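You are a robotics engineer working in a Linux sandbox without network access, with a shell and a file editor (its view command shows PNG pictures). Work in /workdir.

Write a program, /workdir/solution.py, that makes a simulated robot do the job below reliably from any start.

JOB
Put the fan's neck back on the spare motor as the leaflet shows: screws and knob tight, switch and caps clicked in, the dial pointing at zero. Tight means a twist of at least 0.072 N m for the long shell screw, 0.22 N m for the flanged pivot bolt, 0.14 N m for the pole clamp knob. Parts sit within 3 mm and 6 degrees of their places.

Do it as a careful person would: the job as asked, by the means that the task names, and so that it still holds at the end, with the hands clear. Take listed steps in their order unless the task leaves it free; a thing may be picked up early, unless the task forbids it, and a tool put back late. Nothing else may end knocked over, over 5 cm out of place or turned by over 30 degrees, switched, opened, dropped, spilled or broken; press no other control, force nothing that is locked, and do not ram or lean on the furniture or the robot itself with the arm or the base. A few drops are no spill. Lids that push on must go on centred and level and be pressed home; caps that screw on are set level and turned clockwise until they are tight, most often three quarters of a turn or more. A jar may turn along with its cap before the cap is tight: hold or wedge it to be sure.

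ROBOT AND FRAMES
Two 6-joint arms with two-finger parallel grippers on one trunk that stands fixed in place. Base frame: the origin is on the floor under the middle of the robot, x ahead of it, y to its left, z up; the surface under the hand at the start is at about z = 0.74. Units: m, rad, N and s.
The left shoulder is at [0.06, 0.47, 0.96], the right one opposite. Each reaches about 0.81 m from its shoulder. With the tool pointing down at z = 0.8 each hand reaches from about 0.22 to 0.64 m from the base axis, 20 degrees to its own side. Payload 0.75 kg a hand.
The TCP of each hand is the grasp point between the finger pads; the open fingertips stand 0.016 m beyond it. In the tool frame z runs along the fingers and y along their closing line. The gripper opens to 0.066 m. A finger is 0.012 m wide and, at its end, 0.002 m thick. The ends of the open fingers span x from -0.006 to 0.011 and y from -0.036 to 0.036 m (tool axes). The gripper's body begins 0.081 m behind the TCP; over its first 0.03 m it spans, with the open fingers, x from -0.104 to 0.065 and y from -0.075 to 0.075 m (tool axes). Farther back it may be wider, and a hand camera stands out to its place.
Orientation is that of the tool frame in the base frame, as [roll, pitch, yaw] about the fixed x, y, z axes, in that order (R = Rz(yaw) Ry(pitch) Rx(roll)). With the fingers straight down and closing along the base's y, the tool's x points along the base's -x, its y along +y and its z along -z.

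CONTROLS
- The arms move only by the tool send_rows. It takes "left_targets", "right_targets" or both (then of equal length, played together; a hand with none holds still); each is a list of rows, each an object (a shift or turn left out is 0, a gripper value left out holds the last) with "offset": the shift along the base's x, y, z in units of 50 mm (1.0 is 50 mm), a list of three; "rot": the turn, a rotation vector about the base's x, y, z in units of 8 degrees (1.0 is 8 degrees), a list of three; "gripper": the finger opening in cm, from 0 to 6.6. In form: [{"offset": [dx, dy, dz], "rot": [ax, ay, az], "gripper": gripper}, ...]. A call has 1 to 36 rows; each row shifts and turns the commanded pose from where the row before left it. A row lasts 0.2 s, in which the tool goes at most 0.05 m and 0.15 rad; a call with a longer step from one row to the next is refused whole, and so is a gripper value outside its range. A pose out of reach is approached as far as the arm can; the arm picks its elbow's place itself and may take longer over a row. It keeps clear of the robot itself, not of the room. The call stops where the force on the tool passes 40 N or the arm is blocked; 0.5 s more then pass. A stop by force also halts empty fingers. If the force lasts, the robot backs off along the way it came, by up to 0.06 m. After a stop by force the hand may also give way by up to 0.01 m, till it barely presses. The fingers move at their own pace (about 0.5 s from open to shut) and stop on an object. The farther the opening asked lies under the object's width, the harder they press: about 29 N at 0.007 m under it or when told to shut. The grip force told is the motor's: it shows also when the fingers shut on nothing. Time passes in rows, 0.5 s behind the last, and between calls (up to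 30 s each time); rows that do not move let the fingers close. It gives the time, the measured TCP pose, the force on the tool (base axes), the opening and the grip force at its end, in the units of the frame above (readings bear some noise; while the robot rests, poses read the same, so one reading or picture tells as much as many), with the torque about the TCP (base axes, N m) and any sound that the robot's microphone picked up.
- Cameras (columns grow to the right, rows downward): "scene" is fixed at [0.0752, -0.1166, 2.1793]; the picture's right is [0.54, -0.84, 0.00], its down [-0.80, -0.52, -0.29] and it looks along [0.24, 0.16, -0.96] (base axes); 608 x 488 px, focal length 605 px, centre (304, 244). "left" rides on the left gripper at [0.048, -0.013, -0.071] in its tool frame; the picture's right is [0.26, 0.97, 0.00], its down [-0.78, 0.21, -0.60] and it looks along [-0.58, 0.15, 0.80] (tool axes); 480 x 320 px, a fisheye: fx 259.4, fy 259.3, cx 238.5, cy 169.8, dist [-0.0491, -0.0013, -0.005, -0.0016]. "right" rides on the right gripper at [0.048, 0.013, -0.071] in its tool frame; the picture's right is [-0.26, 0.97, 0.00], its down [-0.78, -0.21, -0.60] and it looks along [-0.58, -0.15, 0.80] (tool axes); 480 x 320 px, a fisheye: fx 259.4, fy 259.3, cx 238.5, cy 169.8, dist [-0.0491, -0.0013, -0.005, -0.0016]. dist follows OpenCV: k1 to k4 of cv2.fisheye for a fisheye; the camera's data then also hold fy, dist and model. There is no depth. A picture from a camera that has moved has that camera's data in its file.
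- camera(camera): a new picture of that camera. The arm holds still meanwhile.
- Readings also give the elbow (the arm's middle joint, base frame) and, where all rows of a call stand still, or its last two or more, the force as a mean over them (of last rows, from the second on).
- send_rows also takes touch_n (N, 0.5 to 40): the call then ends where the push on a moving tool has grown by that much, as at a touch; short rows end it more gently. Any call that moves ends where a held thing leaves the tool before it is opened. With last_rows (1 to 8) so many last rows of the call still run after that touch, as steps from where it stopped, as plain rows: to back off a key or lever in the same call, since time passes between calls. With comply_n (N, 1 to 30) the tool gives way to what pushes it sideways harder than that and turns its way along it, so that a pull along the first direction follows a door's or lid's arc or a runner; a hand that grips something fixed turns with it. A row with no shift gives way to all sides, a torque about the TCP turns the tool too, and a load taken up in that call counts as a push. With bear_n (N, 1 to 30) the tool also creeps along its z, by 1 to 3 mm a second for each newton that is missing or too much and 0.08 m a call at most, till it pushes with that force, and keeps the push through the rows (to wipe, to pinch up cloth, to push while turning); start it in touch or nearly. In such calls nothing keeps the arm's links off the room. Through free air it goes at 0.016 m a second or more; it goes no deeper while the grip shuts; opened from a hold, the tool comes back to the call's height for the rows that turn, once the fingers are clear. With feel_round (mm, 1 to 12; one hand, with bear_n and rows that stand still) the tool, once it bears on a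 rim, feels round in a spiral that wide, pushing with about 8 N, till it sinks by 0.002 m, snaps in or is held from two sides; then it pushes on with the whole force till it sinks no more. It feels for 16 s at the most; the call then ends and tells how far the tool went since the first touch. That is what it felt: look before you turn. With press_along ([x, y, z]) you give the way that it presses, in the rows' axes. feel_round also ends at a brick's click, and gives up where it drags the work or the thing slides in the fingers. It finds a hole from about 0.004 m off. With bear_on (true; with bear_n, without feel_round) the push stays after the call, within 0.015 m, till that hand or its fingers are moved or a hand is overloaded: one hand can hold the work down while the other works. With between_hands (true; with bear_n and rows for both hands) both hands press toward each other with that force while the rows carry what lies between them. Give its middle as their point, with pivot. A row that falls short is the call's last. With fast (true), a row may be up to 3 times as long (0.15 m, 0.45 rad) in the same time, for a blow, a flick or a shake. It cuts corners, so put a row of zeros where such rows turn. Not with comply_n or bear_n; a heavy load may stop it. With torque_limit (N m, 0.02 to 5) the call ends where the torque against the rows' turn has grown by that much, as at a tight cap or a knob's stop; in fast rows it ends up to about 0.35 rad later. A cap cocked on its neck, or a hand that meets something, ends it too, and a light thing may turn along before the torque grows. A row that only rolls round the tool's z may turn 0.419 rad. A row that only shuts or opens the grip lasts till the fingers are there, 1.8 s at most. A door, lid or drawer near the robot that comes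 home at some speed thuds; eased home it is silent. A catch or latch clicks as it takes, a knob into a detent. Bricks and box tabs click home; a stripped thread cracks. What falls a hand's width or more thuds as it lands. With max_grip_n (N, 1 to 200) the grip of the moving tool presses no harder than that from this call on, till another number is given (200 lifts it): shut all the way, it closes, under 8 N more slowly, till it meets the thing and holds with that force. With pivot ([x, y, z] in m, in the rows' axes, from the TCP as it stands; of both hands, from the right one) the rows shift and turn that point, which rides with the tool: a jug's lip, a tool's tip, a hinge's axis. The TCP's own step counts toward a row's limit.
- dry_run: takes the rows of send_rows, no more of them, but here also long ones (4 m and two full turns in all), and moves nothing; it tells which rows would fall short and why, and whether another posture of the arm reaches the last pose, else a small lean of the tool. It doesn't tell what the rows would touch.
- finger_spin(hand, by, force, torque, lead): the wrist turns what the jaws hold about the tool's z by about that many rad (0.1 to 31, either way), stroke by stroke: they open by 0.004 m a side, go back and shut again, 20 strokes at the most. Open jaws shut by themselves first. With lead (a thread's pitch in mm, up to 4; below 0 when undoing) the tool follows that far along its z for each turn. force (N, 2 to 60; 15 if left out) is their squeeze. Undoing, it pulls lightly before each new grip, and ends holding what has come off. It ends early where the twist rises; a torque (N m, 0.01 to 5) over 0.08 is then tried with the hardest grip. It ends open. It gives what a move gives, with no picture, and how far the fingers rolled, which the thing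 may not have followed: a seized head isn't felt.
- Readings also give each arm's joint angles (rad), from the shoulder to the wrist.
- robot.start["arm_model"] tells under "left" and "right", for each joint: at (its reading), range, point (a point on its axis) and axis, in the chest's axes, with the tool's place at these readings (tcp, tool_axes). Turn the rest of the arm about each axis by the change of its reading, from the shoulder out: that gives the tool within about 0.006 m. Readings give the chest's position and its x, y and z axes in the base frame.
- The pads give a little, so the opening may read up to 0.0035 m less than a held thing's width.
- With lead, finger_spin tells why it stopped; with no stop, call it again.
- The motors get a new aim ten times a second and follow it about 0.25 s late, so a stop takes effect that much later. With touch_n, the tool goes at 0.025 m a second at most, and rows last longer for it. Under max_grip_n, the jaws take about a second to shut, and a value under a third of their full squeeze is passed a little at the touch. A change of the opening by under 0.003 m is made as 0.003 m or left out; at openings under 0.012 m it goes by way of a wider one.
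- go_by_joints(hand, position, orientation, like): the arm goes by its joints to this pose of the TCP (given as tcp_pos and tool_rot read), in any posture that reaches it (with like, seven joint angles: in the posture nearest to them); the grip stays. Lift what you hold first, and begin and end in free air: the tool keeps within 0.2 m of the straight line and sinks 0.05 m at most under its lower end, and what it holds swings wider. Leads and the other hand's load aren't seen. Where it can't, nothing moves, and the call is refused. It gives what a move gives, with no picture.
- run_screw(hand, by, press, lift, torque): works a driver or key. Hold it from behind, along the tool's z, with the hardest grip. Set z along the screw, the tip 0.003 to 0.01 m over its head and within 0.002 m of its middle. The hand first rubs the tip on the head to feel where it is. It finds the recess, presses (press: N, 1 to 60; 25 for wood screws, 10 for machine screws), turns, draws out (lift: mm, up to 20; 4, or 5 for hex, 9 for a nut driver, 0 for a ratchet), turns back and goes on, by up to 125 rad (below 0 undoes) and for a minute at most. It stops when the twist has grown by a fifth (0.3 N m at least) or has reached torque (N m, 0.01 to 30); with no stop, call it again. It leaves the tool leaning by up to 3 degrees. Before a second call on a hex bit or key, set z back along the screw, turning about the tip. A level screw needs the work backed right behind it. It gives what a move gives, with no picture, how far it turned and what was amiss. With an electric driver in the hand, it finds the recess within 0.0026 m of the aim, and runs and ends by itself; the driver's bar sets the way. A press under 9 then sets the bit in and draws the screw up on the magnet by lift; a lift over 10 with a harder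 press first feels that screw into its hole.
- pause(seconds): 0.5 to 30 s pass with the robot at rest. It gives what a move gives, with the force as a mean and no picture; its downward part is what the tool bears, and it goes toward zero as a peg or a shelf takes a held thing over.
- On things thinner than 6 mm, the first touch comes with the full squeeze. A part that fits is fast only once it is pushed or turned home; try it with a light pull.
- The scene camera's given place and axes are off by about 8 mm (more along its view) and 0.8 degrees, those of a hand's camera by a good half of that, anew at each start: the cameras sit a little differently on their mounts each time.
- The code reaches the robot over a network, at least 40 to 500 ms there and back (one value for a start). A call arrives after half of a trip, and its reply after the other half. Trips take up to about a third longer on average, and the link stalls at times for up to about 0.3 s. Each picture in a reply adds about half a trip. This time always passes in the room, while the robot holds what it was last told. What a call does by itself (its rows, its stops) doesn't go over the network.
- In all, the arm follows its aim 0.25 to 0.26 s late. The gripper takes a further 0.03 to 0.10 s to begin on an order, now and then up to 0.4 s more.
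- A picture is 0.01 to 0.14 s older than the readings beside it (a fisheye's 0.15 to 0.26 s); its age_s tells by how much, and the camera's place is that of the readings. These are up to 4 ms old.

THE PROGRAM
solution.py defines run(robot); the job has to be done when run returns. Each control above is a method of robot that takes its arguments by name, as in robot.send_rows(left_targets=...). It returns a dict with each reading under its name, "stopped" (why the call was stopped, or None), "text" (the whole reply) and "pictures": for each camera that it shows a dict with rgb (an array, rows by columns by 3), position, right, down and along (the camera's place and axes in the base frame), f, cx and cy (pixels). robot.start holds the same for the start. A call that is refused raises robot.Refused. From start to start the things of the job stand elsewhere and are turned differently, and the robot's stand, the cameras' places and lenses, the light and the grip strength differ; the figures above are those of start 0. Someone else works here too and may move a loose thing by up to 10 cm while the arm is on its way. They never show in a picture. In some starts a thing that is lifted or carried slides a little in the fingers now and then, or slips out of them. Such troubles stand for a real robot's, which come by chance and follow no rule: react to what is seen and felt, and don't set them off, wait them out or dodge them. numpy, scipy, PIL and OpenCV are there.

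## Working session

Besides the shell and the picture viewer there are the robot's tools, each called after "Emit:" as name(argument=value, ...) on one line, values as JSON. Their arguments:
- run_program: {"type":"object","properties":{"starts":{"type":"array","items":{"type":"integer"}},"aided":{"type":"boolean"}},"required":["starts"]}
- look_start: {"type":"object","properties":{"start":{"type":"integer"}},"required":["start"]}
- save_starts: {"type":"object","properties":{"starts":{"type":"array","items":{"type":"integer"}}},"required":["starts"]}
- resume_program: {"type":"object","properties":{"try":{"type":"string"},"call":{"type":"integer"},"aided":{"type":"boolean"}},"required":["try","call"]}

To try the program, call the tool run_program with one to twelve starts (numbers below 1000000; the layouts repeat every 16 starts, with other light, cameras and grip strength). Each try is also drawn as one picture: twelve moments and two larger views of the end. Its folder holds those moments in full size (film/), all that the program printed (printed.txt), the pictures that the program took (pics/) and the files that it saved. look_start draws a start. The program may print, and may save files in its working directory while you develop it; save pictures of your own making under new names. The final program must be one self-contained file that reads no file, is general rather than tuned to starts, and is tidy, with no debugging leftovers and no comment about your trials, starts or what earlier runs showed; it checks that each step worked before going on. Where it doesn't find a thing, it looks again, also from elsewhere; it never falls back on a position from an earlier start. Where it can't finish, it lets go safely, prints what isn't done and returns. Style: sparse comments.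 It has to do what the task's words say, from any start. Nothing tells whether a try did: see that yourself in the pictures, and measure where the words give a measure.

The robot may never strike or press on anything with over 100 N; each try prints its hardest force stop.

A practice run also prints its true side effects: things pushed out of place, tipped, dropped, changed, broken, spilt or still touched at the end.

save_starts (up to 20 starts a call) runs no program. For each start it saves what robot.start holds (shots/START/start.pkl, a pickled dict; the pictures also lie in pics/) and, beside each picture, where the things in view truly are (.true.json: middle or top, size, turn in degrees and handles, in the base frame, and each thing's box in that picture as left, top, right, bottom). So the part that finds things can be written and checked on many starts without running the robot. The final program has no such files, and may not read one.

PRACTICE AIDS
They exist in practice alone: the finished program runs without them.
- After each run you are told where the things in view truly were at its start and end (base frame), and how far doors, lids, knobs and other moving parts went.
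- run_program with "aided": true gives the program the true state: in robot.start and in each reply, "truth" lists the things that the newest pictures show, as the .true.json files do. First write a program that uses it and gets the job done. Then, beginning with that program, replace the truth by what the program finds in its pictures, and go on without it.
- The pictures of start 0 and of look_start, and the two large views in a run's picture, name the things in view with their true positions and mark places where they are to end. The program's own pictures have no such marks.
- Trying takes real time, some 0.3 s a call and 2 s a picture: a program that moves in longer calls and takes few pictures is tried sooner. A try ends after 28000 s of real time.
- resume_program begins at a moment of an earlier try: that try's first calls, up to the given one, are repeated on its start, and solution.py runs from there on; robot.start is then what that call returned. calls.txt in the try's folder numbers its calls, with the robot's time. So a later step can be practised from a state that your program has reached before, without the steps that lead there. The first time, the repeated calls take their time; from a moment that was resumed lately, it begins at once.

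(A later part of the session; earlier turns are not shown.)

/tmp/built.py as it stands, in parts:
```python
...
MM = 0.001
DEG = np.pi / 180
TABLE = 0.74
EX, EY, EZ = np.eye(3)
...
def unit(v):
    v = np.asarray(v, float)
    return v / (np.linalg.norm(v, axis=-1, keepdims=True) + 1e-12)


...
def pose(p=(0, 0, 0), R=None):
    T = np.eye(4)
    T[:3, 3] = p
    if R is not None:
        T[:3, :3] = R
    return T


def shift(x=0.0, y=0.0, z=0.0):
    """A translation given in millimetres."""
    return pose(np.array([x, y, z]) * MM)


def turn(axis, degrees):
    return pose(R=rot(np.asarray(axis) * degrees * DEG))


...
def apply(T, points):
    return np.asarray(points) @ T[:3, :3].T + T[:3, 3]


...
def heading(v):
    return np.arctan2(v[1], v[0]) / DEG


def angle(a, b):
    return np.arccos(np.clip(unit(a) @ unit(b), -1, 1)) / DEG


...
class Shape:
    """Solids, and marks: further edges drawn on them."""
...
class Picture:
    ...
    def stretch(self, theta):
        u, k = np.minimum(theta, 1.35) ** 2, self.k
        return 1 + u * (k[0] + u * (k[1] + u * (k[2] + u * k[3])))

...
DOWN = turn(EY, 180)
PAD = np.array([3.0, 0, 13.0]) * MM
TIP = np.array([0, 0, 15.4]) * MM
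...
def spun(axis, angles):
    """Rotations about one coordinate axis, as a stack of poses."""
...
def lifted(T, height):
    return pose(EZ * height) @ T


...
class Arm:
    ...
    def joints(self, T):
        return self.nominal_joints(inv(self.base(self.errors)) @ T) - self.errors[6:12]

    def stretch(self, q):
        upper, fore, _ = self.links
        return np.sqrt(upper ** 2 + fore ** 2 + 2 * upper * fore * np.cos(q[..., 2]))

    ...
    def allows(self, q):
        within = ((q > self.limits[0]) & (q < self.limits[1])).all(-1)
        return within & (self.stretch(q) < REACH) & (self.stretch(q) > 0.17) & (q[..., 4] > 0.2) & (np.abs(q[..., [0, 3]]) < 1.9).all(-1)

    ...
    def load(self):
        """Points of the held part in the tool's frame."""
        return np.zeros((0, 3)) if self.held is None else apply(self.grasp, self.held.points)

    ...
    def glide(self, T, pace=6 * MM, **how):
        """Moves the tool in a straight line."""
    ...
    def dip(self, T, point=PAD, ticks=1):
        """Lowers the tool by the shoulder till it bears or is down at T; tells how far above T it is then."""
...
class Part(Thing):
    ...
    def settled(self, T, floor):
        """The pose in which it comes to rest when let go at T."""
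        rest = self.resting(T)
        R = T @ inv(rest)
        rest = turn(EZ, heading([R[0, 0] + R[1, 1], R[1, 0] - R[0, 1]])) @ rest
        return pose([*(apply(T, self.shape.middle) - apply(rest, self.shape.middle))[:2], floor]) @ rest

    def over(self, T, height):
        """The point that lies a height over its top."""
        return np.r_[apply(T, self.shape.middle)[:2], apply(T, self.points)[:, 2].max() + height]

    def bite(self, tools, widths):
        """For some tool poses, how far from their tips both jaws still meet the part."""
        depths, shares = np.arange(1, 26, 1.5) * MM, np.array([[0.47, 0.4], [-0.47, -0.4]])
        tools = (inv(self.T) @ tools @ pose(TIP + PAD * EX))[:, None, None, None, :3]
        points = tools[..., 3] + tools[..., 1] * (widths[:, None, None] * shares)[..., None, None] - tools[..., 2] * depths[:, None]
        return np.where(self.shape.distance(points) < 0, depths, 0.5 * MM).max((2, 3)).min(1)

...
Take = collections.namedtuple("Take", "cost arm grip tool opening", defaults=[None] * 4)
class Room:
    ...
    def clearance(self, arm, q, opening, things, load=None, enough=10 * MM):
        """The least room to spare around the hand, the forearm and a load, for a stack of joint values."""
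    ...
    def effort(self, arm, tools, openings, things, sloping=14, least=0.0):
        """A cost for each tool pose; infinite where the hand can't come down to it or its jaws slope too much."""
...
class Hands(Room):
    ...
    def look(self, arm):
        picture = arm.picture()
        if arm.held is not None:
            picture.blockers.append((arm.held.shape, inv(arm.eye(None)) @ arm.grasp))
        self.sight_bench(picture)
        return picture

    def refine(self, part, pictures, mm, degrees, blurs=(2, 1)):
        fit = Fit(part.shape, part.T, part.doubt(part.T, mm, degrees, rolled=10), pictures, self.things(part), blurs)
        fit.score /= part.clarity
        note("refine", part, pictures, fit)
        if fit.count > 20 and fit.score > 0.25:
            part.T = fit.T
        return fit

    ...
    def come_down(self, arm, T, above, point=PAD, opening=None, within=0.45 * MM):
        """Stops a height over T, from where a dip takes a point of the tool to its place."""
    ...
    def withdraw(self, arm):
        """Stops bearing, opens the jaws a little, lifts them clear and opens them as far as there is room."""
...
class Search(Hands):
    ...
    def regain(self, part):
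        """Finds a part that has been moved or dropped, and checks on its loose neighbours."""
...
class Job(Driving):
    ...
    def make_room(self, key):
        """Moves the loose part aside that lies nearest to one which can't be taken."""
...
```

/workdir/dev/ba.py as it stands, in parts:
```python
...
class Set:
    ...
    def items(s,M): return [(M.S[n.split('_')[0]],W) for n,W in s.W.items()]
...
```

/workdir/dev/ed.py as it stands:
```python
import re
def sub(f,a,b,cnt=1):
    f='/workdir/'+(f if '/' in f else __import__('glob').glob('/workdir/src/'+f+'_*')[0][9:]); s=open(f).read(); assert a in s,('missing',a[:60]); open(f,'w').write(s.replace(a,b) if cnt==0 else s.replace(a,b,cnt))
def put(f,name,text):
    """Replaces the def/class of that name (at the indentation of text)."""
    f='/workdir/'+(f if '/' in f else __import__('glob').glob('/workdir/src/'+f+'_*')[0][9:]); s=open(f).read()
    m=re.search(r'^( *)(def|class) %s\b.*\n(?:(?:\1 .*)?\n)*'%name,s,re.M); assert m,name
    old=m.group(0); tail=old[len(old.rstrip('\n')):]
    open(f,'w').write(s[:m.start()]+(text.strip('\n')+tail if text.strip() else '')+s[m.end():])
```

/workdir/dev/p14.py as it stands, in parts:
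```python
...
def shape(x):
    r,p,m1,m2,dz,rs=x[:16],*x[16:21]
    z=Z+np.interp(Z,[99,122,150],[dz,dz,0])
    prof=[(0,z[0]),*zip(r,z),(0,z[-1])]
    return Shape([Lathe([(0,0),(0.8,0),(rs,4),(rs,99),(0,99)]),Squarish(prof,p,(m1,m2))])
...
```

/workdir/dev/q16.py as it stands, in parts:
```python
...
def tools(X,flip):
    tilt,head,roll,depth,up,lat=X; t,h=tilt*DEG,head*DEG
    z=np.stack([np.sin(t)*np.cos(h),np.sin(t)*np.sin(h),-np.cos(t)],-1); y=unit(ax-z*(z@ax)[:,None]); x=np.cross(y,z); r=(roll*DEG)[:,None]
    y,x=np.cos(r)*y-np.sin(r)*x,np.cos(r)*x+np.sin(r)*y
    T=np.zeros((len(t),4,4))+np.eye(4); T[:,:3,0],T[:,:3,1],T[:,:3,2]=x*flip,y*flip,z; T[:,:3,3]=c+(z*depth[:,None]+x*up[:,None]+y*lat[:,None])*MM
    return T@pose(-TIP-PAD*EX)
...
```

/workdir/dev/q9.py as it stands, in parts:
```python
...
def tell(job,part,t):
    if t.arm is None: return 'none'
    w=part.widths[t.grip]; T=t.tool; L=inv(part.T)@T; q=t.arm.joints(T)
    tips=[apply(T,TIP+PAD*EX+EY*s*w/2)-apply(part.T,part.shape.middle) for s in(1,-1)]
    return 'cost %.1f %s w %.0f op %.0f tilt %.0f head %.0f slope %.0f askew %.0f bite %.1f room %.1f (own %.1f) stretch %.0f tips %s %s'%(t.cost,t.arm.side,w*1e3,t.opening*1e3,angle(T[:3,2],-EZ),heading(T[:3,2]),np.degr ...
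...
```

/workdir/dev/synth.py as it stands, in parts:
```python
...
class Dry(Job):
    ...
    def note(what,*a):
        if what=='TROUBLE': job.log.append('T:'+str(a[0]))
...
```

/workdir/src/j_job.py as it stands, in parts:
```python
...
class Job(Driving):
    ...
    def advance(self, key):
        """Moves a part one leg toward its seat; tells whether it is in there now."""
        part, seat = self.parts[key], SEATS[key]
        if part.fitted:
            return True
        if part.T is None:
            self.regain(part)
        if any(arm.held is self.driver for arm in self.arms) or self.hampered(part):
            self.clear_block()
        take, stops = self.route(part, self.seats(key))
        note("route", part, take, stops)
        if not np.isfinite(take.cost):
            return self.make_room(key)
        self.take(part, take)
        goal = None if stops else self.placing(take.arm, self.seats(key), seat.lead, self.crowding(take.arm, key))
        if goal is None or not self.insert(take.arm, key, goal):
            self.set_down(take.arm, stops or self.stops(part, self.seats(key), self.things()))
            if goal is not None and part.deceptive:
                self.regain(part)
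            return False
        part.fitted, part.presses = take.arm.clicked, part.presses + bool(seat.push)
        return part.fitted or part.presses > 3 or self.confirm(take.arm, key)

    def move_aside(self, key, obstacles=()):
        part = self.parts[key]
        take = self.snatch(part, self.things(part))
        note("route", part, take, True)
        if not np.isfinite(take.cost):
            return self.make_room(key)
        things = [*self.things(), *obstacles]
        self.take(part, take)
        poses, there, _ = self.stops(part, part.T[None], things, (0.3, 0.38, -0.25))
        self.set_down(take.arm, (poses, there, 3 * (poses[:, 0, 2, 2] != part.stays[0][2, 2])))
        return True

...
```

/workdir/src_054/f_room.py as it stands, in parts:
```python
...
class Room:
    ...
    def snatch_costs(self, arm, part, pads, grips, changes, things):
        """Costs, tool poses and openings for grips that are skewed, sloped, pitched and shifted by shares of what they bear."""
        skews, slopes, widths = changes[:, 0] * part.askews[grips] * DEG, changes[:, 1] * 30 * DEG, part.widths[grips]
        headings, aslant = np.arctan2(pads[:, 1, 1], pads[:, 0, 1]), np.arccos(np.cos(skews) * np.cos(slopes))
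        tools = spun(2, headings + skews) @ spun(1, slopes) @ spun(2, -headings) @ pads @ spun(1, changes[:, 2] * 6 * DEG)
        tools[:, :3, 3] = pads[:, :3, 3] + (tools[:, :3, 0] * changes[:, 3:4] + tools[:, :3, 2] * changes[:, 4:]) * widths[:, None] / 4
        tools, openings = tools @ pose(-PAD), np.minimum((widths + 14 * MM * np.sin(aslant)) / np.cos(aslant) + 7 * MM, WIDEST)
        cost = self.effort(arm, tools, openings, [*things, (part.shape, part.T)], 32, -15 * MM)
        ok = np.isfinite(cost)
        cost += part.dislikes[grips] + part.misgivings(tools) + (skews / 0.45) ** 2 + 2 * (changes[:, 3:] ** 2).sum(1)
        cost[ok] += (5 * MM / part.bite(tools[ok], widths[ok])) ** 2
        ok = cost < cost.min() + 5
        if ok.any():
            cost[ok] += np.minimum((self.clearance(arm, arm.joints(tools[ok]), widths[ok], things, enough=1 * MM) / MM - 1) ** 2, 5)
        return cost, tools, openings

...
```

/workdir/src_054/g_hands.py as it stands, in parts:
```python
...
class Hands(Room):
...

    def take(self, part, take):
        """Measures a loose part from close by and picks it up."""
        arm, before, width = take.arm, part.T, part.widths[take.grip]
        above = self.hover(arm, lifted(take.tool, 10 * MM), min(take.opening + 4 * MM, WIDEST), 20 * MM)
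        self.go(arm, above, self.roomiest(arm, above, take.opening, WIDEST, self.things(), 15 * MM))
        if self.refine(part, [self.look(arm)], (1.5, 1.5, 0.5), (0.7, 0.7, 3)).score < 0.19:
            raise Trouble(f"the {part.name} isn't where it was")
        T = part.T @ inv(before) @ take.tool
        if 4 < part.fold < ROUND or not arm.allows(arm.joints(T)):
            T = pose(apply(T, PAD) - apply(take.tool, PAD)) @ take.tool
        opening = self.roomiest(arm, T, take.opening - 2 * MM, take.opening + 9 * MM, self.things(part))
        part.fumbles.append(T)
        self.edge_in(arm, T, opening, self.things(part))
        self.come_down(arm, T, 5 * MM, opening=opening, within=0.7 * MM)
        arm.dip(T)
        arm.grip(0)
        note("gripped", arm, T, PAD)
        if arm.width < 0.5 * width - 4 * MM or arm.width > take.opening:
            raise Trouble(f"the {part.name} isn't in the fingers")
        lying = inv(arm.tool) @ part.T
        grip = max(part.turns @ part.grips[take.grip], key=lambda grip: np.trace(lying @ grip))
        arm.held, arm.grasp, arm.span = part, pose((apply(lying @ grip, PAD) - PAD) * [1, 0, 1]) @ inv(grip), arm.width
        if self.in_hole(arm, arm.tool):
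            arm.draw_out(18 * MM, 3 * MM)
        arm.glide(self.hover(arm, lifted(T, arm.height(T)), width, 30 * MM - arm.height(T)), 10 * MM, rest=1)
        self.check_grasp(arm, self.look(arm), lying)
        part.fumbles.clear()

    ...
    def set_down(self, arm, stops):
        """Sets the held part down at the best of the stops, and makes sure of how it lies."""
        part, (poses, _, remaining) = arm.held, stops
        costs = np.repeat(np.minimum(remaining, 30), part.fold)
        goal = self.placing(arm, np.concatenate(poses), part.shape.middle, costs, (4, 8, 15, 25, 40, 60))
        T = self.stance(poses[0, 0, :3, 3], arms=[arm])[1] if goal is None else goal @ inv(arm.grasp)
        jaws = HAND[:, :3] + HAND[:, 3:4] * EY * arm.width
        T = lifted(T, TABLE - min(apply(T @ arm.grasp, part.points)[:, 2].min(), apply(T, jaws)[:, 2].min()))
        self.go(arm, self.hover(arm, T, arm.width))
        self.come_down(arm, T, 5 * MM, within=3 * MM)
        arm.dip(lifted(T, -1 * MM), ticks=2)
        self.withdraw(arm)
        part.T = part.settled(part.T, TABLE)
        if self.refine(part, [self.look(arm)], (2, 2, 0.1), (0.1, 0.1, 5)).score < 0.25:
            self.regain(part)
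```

```bash
cd /workdir/dev; export OMP_NUM_THREADS=1 OPENBLAS_NUM_THREADS=1; PYTHONPATH=.:$PYTHONPATH python - <<'EOF'
from ed import *
sub('f',"cost[ok] += (5 * MM / part.bite(tools[ok], widths[ok])) ** 2","cost[ok] += (np.maximum(widths[ok] - 40 * MM, 5 * MM) / part.bite(tools[ok], widths[ok])) ** 2")
sub('g','''    def take(self, part, take):
        """Measures a loose part from close by and picks it up."""
        arm, before, width = take.arm, part.T, part.widths[take.grip]
''','''    def approach(self, part, take):
        """Measures a loose part from close by; gives the planned tool pose for where it is found."""
        arm, before = take.arm, part.T
''')
sub('g','''            T = pose(apply(T, PAD) - apply(take.tool, PAD)) @ take.tool
        opening = self''','''            return pose(apply(T, PAD) - apply(take.tool, PAD)) @ take.tool
        return T

    def leave(self, arm, part, mm):
        """Takes the hand off a loose part, and makes sure of how that lies."""
        self.withdraw(arm)
        part.T = part.settled(part.T, TABLE)
        if self.refine(part, [self.look(arm)], (mm, mm, 0.1), (0.1, 0.1, 5)).score < 0.25:
            self.regain(part)

    def roll_nearer(self, part, cost):
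        """Rolls a lying tube toward the robot under the shut fingertips, if it is much easier to take there; tells whether it did."""
        if part is not self.parts["sleeve"] or abs(part.T[2, 2]) > 0.1 or cost < 7:
            return False
        axis, things, rolled = part.T[:3, 2], self.things(part), copy.copy(part)
        way = unit(np.cross(axis, EZ)) * -np.sign(axis[1]) * 12 * MM
        rolled.T = pose(way) @ part.T
        starts = np.array([pose(part.over(part.T, 0) - way / 2 + axis * aside * MM) @ turn(EZ, yaw) @ turn(EY, -tilt) @ DOWN @ fingertip
                           for aside, yaw, tilt in itertools.product((-12, -6, 0, 6, 12), range(-60, 61, 4), range(20, 57, 3))
                           for fingertip in (shift(-8.6, 0, -15.4), turn(EZ, 180) @ shift(3.4, 0, -15.4))])
        costs = [sum(self.effort(arm, pose(share * way - 3 * MM * EZ) @ starts, 0, things, 5, 2 * MM) for share in (0, 2)) for arm in self.arms]
        side, start = np.unravel_index(np.argmin(costs), np.shape(costs))
        arm = self.arms[side]
        if np.isinf(costs[side][start]) or arm.held is not None or self.snatch(rolled, things).cost >= cost - 2:
            return False
        T = self.approach(part, Take(cost, arm, None, starts[start], 0))
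        self.come_down(arm, T, 5 * MM, opening=0, within=1 * MM)
        arm.dip(lifted(T, -2 * MM))
        note("gripped", arm, T, PAD)
        part.T = pose(way) @ part.T
        arm.glide(pose(2 * way - 3 * MM * EZ) @ T, 3 * MM, free=False)
        note("gripped", arm, T, PAD)
        self.leave(arm, part, 4)
        return True

    def take(self, part, take):
        """Picks up a loose part."""
        arm, width, T = take.arm, part.widths[take.grip], self.approach(part, take)
        opening = self''')
sub('g','''        arm.dip(lifted(T, -1 * MM), ticks=2)
        self.withdraw(arm)
        part.T = part.settled(part.T, TABLE)
        if self.refine(part, [self.look(arm)], (2, 2, 0.1), (0.1, 0.1, 5)).score < 0.25:
            self.regain(part)
''','''        arm.dip(lifted(T, -1 * MM), ticks=2)
        self.leave(arm, part, 2)
''')
sub('j','''        note("route", part, take, stops)
        if not np.isfinite(take.cost):
            return self.make_room(key)
        self.take(part, take)
        goal''','''        note("route", part, take, stops)
        if self.roll_nearer(part, take.cost):
            return False
        if not np.isfinite(take.cost):
            return self.make_room(key)
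        self.take(part, take)
        goal''')
sub('j','''        note("route", part, take, True)
''','''        note("route", part, take, True)
        if self.roll_nearer(part, take.cost):
            return False
''')
EOF
cat > q17.py <<'EOF'
from q10 import *
class Done(Exception): pass
for run in sys.argv[1:]:
    job=load(run,'take'); part=job.parts['sleeve']; t=job.snatch(part,job.things(part)); print(run,tell(job,part,t)[:100])
    sn=job.snatch
    def snatch(p,th,*a):
        t=sn(p,th,*a); print('   rolled',tell(job,p,t)[:100]); return t
    def approach(part,take):
        T=take.tool; q=take.arm.joints(T); print('   rake',take.arm.side,'tilt %.0f head %.0f flip %d'%(angle(T[:3,2],-EZ),heading(T[:3,2]),T[2,0]>0),(apply(T,TIP)-apply(part.T,part.shape.middle))*1e3,'room',job.clearance(take.arm,q[None],0,job.things(part))*1e3,'lim %.3f'%(take.arm.limits[1][1]-q[1])); raise Done
    job.snatch,job.approach=snatch,approach; t0=time.time()
    try: print(job.roll_nearer(part,t.cost))
    except Done: pass
    print('   %.1f s'%(time.time()-t0))
EOF
python q17.py 056_start204 056_start1036 056_start620 056_start1068
```

```text
056_start204 cost 12.0 left w 52 op 66 tilt 49 head -11 slope 20 askew 20 bite 5.5 room -0.2 (own -0.2) stretch 5
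False
   0.5 s
056_start1036 cost 12.8 left w 52 op 66 tilt 50 head -10 slope 21 askew 21 bite 5.5 room -0.8 (own -0.8) stretch 5
False
   0.5 s
056_start620 cost 11.9 left w 52 op 66 tilt 50 head -9 slope 19 askew 19 bite 5.5 room 1.5 (own 0.7) stretch 583 
False
   0.5 s
056_start1068 cost 23.0 left w 52 op 66 tilt 48 head -11 slope -25 askew 25 bite 4.0 room -2.1 (own -2.1) stretch 
False
   0.5 s
```

```bash
cd /workdir/dev; export OMP_NUM_THREADS=1 OPENBLAS_NUM_THREADS=1; cat > q18.py <<'EOF'
from q10 import *
job=load(sys.argv[1],'take'); part=job.parts['sleeve']; arm=job.arms[0]; axis=part.T[:3,2]*np.sign(part.T[1,2]); things=job.things(part); way=unit(np.cross(axis,EZ))*-1*MM
named=[(k,p.shape,p.T) for k,p in job.parts.items() if p.T is not None and p is not part]+[('b%d'%i,Shape([s]),job.bench.T) for i,s in enumerate(job.bench.shape.solids)]
G=list(itertools.product((-24,-18,-12,-6,0,6,12),range(-60,21,2),range(20,63,2),(0,1)))
for behind in (6,3,0):
    S=np.array([pose(part.over(part.T,-3*MM)-way*behind+axis*a*MM)@turn(EZ,y)@turn(EY,-t)@DOWN@(shift(-8.6,0,-15.4),turn(EZ,180)@shift(3.4,0,-15.4))[f] for a,y,t,f in G])
    q=arm.joints(S); ok=arm.allows(q)&(arm.stretch(q)<0.597)&(np.abs(q[:,5])<2.9); ids=np.flatnonzero(ok)
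    r0=job.clearance(arm,q[ids],0,things); r1=job.clearance(arm,arm.joints(pose(way*22)@S[ids]),0,things); r2=job.clearance(arm,arm.joints(lifted(S[ids],0.035)),0,things)
    print(behind,ok.sum())
    for a in (-18,-12,-6,0):
        m=np.array([G[i][0]==a for i in ids]); 
        if not m.any(): continue
        for r in (np.minimum(r0,r1),np.minimum(np.minimum(r0,r1),r2)):
            i=np.argmax(np.where(m,r,-1)); P=S[ids[i]]
            print('  ',G[ids[i]],(np.array([r0[i],r1[i],r2[i]])*1e3).round(1),[k for k,s,A in named for X in (P,pose(way*22)@P,lifted(P,0.035)) if job.clearance(arm,arm.joints(X)[None],0,[(s,A)])[0]<min(0.002,job.clearance(arm,arm.joints(X)[None],0,[])[0])])
EOF
python q18.py 056_start204
```

```text
6 2301
   (-18, -22, 62, 0) [-2.6 -2.5 -2.6] ['screw1', 'b18', 'b18', 'b18', 'b20', 'b20']
   (-18, -22, 62, 0) [-2.6 -2.5 -2.6] ['screw1', 'b18', 'b18', 'b18', 'b20', 'b20']
   (-12, -16, 54, 1) [-1.9 -1.9 -0.7] ['screw1', 'b18', 'b18', 'b20', 'b20']
   (-12, -16, 54, 1) [-1.9 -1.9 -0.7] ['screw1', 'b18', 'b18', 'b20', 'b20']
   (-6, -12, 58, 0) [-2.3 -0.5 -3. ] ['screw1', 'b7', 'b18', 'b18', 'b18', 'b20', 'b20']
   (-6, -12, 58, 0) [-2.3 -0.5 -3. ] ['screw1', 'b7', 'b18', 'b18', 'b18', 'b20', 'b20']
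   (0, -10, 56, 0) [-5.4 -0.4 -5.4] ['b18', 'b18', 'b18', 'b20']
   (0, -10, 56, 0) [-5.4 -0.4 -5.4] ['b18', 'b18', 'b18', 'b20']
3 2510
   (-18, -18, 56, 0) [-1.1 -2.2  3.9] ['screw1', 'b20']
   (-18, -18, 56, 0) [-1.1 -2.2  3.9] ['screw1', 'b20']
   (-12, -16, 52, 1) [-0.6 -0.2  0.3] ['screw1', 'b18', 'b18', 'b20', 'b20']
   (-12, -16, 52, 1) [-0.6 -0.2  0.3] ['screw1', 'b18', 'b18', 'b20', 'b20']
   (-6, -12, 56, 0) [-1.4 -0.3 -2. ] ['screw1', 'b18', 'b18', 'b20']
   (-6, -12, 56, 0) [-1.4 -0.3 -2. ] ['screw1', 'b18', 'b18', 'b20']
   (0, -8, 58, 0) [-2.7  1.2 -5.1] ['screw1', 'b7', 'b18', 'b18', 'b18', 'b20']
   (0, -10, 54, 0) [-4.5  0.5 -4.8] ['b18', 'b18', 'b18', 'b20']
0 2696
   (-18, -18, 54, 0) [ 0.4 -0.3  5. ] ['screw1', 'b20']
   (-18, -18, 54, 0) [ 0.4 -0.3  5. ] ['screw1', 'b20']
   (-12, -16, 54, 0) [1.1 0.8 1.1] ['screw1', 'b18', 'b18', 'b20']
   (-12, -16, 54, 0) [1.1 0.8 1.1] ['screw1', 'b18', 'b18', 'b20']
   (-6, -12, 54, 0) [-0.5  1.3 -0.5] ['screw1', 'b18', 'b18', 'b20']
   (-6, -12, 54, 0) [-0.5  1.3 -0.5] ['screw1', 'b18', 'b18', 'b20']
   (0, -8, 54, 0) [-1.6  2.6 -4.3] ['b18', 'b18', 'b20']
   (0, -8, 62, 0) [-2.8  2.  -3. ] ['b18', 'b18', 'b20']
```

```bash
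cd /workdir/dev; export OMP_NUM_THREADS=1 OPENBLAS_NUM_THREADS=1; cat > q18.py <<'EOF'
from q10 import *
job=load(sys.argv[1],'take'); part=job.parts['sleeve']; arm=job.arms[0]; axis=part.T[:3,2]*np.sign(part.T[1,2]); things=job.things(part); way=unit(np.cross(axis,EZ))*-1*MM
named=[(k,p.shape,p.T) for k,p in job.parts.items() if p.T is not None and p is not part]+[('b%d'%i,Shape([s]),job.bench.T) for i,s in enumerate(job.bench.shape.solids)]
rng=np.random.default_rng(0); N=30000
for op in (0,0.03,0.066):
  for behind in (6,3):
    G=np.c_[rng.uniform(-20,20,N),rng.uniform(-50,10,N),rng.uniform(25,63,N),rng.uniform(-90,90,N)*(0.5 if op else 1)+180*rng.integers(0,2,N)]
    R=spun(2,G[:,1]*DEG)@spun(1,-G[:,2]*DEG)@DOWN@spun(2,G[:,3]*DEG)
    C=np.array([[x,s*(op/2/MM+1),15.4] for x in(-3.4,8.6) for s in (1,-1)])*MM; W=R[:,:3,:3]@C.T; low=W[np.arange(N),:,W[:,2].argmin(1)]
    S=R.copy(); S[:,:3,3]=part.over(part.T,-3*MM)-way*behind+axis*G[:,:1]*MM-low
    q=arm.joints(S); ok=arm.allows(q)&(arm.stretch(q)<0.597)&(np.abs(q[:,5])<2.9); ids=np.flatnonzero(ok)
    r0=job.clearance(arm,q[ids],op,things); r1=job.clearance(arm,arm.joints(pose(way*22)@S[ids]),op,things); r2=job.clearance(arm,arm.joints(lifted(S[ids],0.035)),op,things)
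    print('open',op,'behind',behind,ok.sum(),(np.minimum(r0,r1)>0.002).sum(),(np.minimum(np.minimum(r0,r1),r2)>0.002).sum())
    for r in (np.minimum(r0,r1),np.minimum(np.minimum(r0,r1),r2)):
        for i in np.argsort(-r)[:2]:
            P=S[ids[i]]
            print('  ',G[ids[i]].round(),(np.array([r0[i],r1[i],r2[i]])*1e3).round(1),'lim %.3f'%(arm.limits[1][1]-q[ids[i],1]),[k for k,s,A in named for X in (P,pose(way*22)@P,lifted(P,0.035)) if job.clearance(arm,arm.joints(X)[None],op,[(s,A)])[0]<min(0.002,job.clearance(arm,arm.joints(X)[None],op,[])[0])])
EOF
python q18.py 056_start204
```

```text
open 0 behind 6 8193 128 3
   [  3. -21.  59.  58.] [ 6.2  6.6 -3.9] lim 0.089 ['b20']
   [ -3. -23.  58.  58.] [ 6.9  6.1 -3.8] lim 0.080 ['b20']
   [-19. -24.  55.  65.] [2.8 4.8 4.8] lim 0.015 []
   [-18. -28.  57.  59.] [2.2 4.6 2.3] lim 0.046 []
open 0 behind 3 8869 236 10
   [19. -7. 56. 60.] [ 7.7  9.6 -5.5] lim 0.056 ['b20']
   [ -6. -19.  55.  46.] [ 8.   7.6 -4. ] lim 0.048 ['b20']
   [-19. -24.  53.  63.] [4.9 3.8 5.8] lim 0.011 []
   [-13. -18.  54.  65.] [8.1 3.9 3.5] lim 0.007 []
open 0.03 behind 6 7737 32 0
   [ -6. -13.  62. -34.] [ 8.   9.4 -3.9] lim 0.003 ['b20']
   [-11. -16.  61. -28.] [ 5.6  9.1 -1.4] lim 0.001 ['b20']
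   [-20. -22.  58. -42.] [3.  7.3 0.6] lim 0.005 ['b20']
   [-20. -28.  63. -22.] [1.7 5.2 0.1] lim 0.040 ['b20', 'b20']
open 0.03 behind 3 8251 101 0
   [ -7. -15.  57. -35.] [ 7.4 10.  -2.7] lim 0.012 ['b20']
   [ -3. -13.  59. -29.] [ 6.9 10.  -4.1] lim 0.005 ['b20']
   [-20. -22.  59. -35.] [4.7 6.3 2. ] lim 0.015 ['b20']
   [-19. -25.  55. 158.] [2.2 8.4 1.7] lim 0.013 ['b20']
open 0.066 behind 6 7364 207 2
   [  9. -12.  63. -32.] [10.  10.  -5.6] lim 0.009 ['b20']
   [ 11. -12.  62. -35.] [ 9.6 10.  -5.5] lim 0.014 ['b20']
   [-19. -22.  55.  42.] [6.8 3.2 8.6] lim 0.011 []
   [-17. -23.  58.  44.] [4.4 2.3 6.6] lim 0.047 []
open 0.066 behind 3 7994 327 2
   [ -6. -19.  61. -41.] [10.  10.  -2.4] lim 0.024 ['b20']
   [ 14. -10.  61. -26.] [10.  10.  -3.2] lim 0.004 ['b20']
   [-10. -22.  50.  42.] [2.5 2.5 3.8] lim 0.020 []
   [-16. -24.  56.  44.] [4.5 2.3 7.1] lim 0.056 []
```

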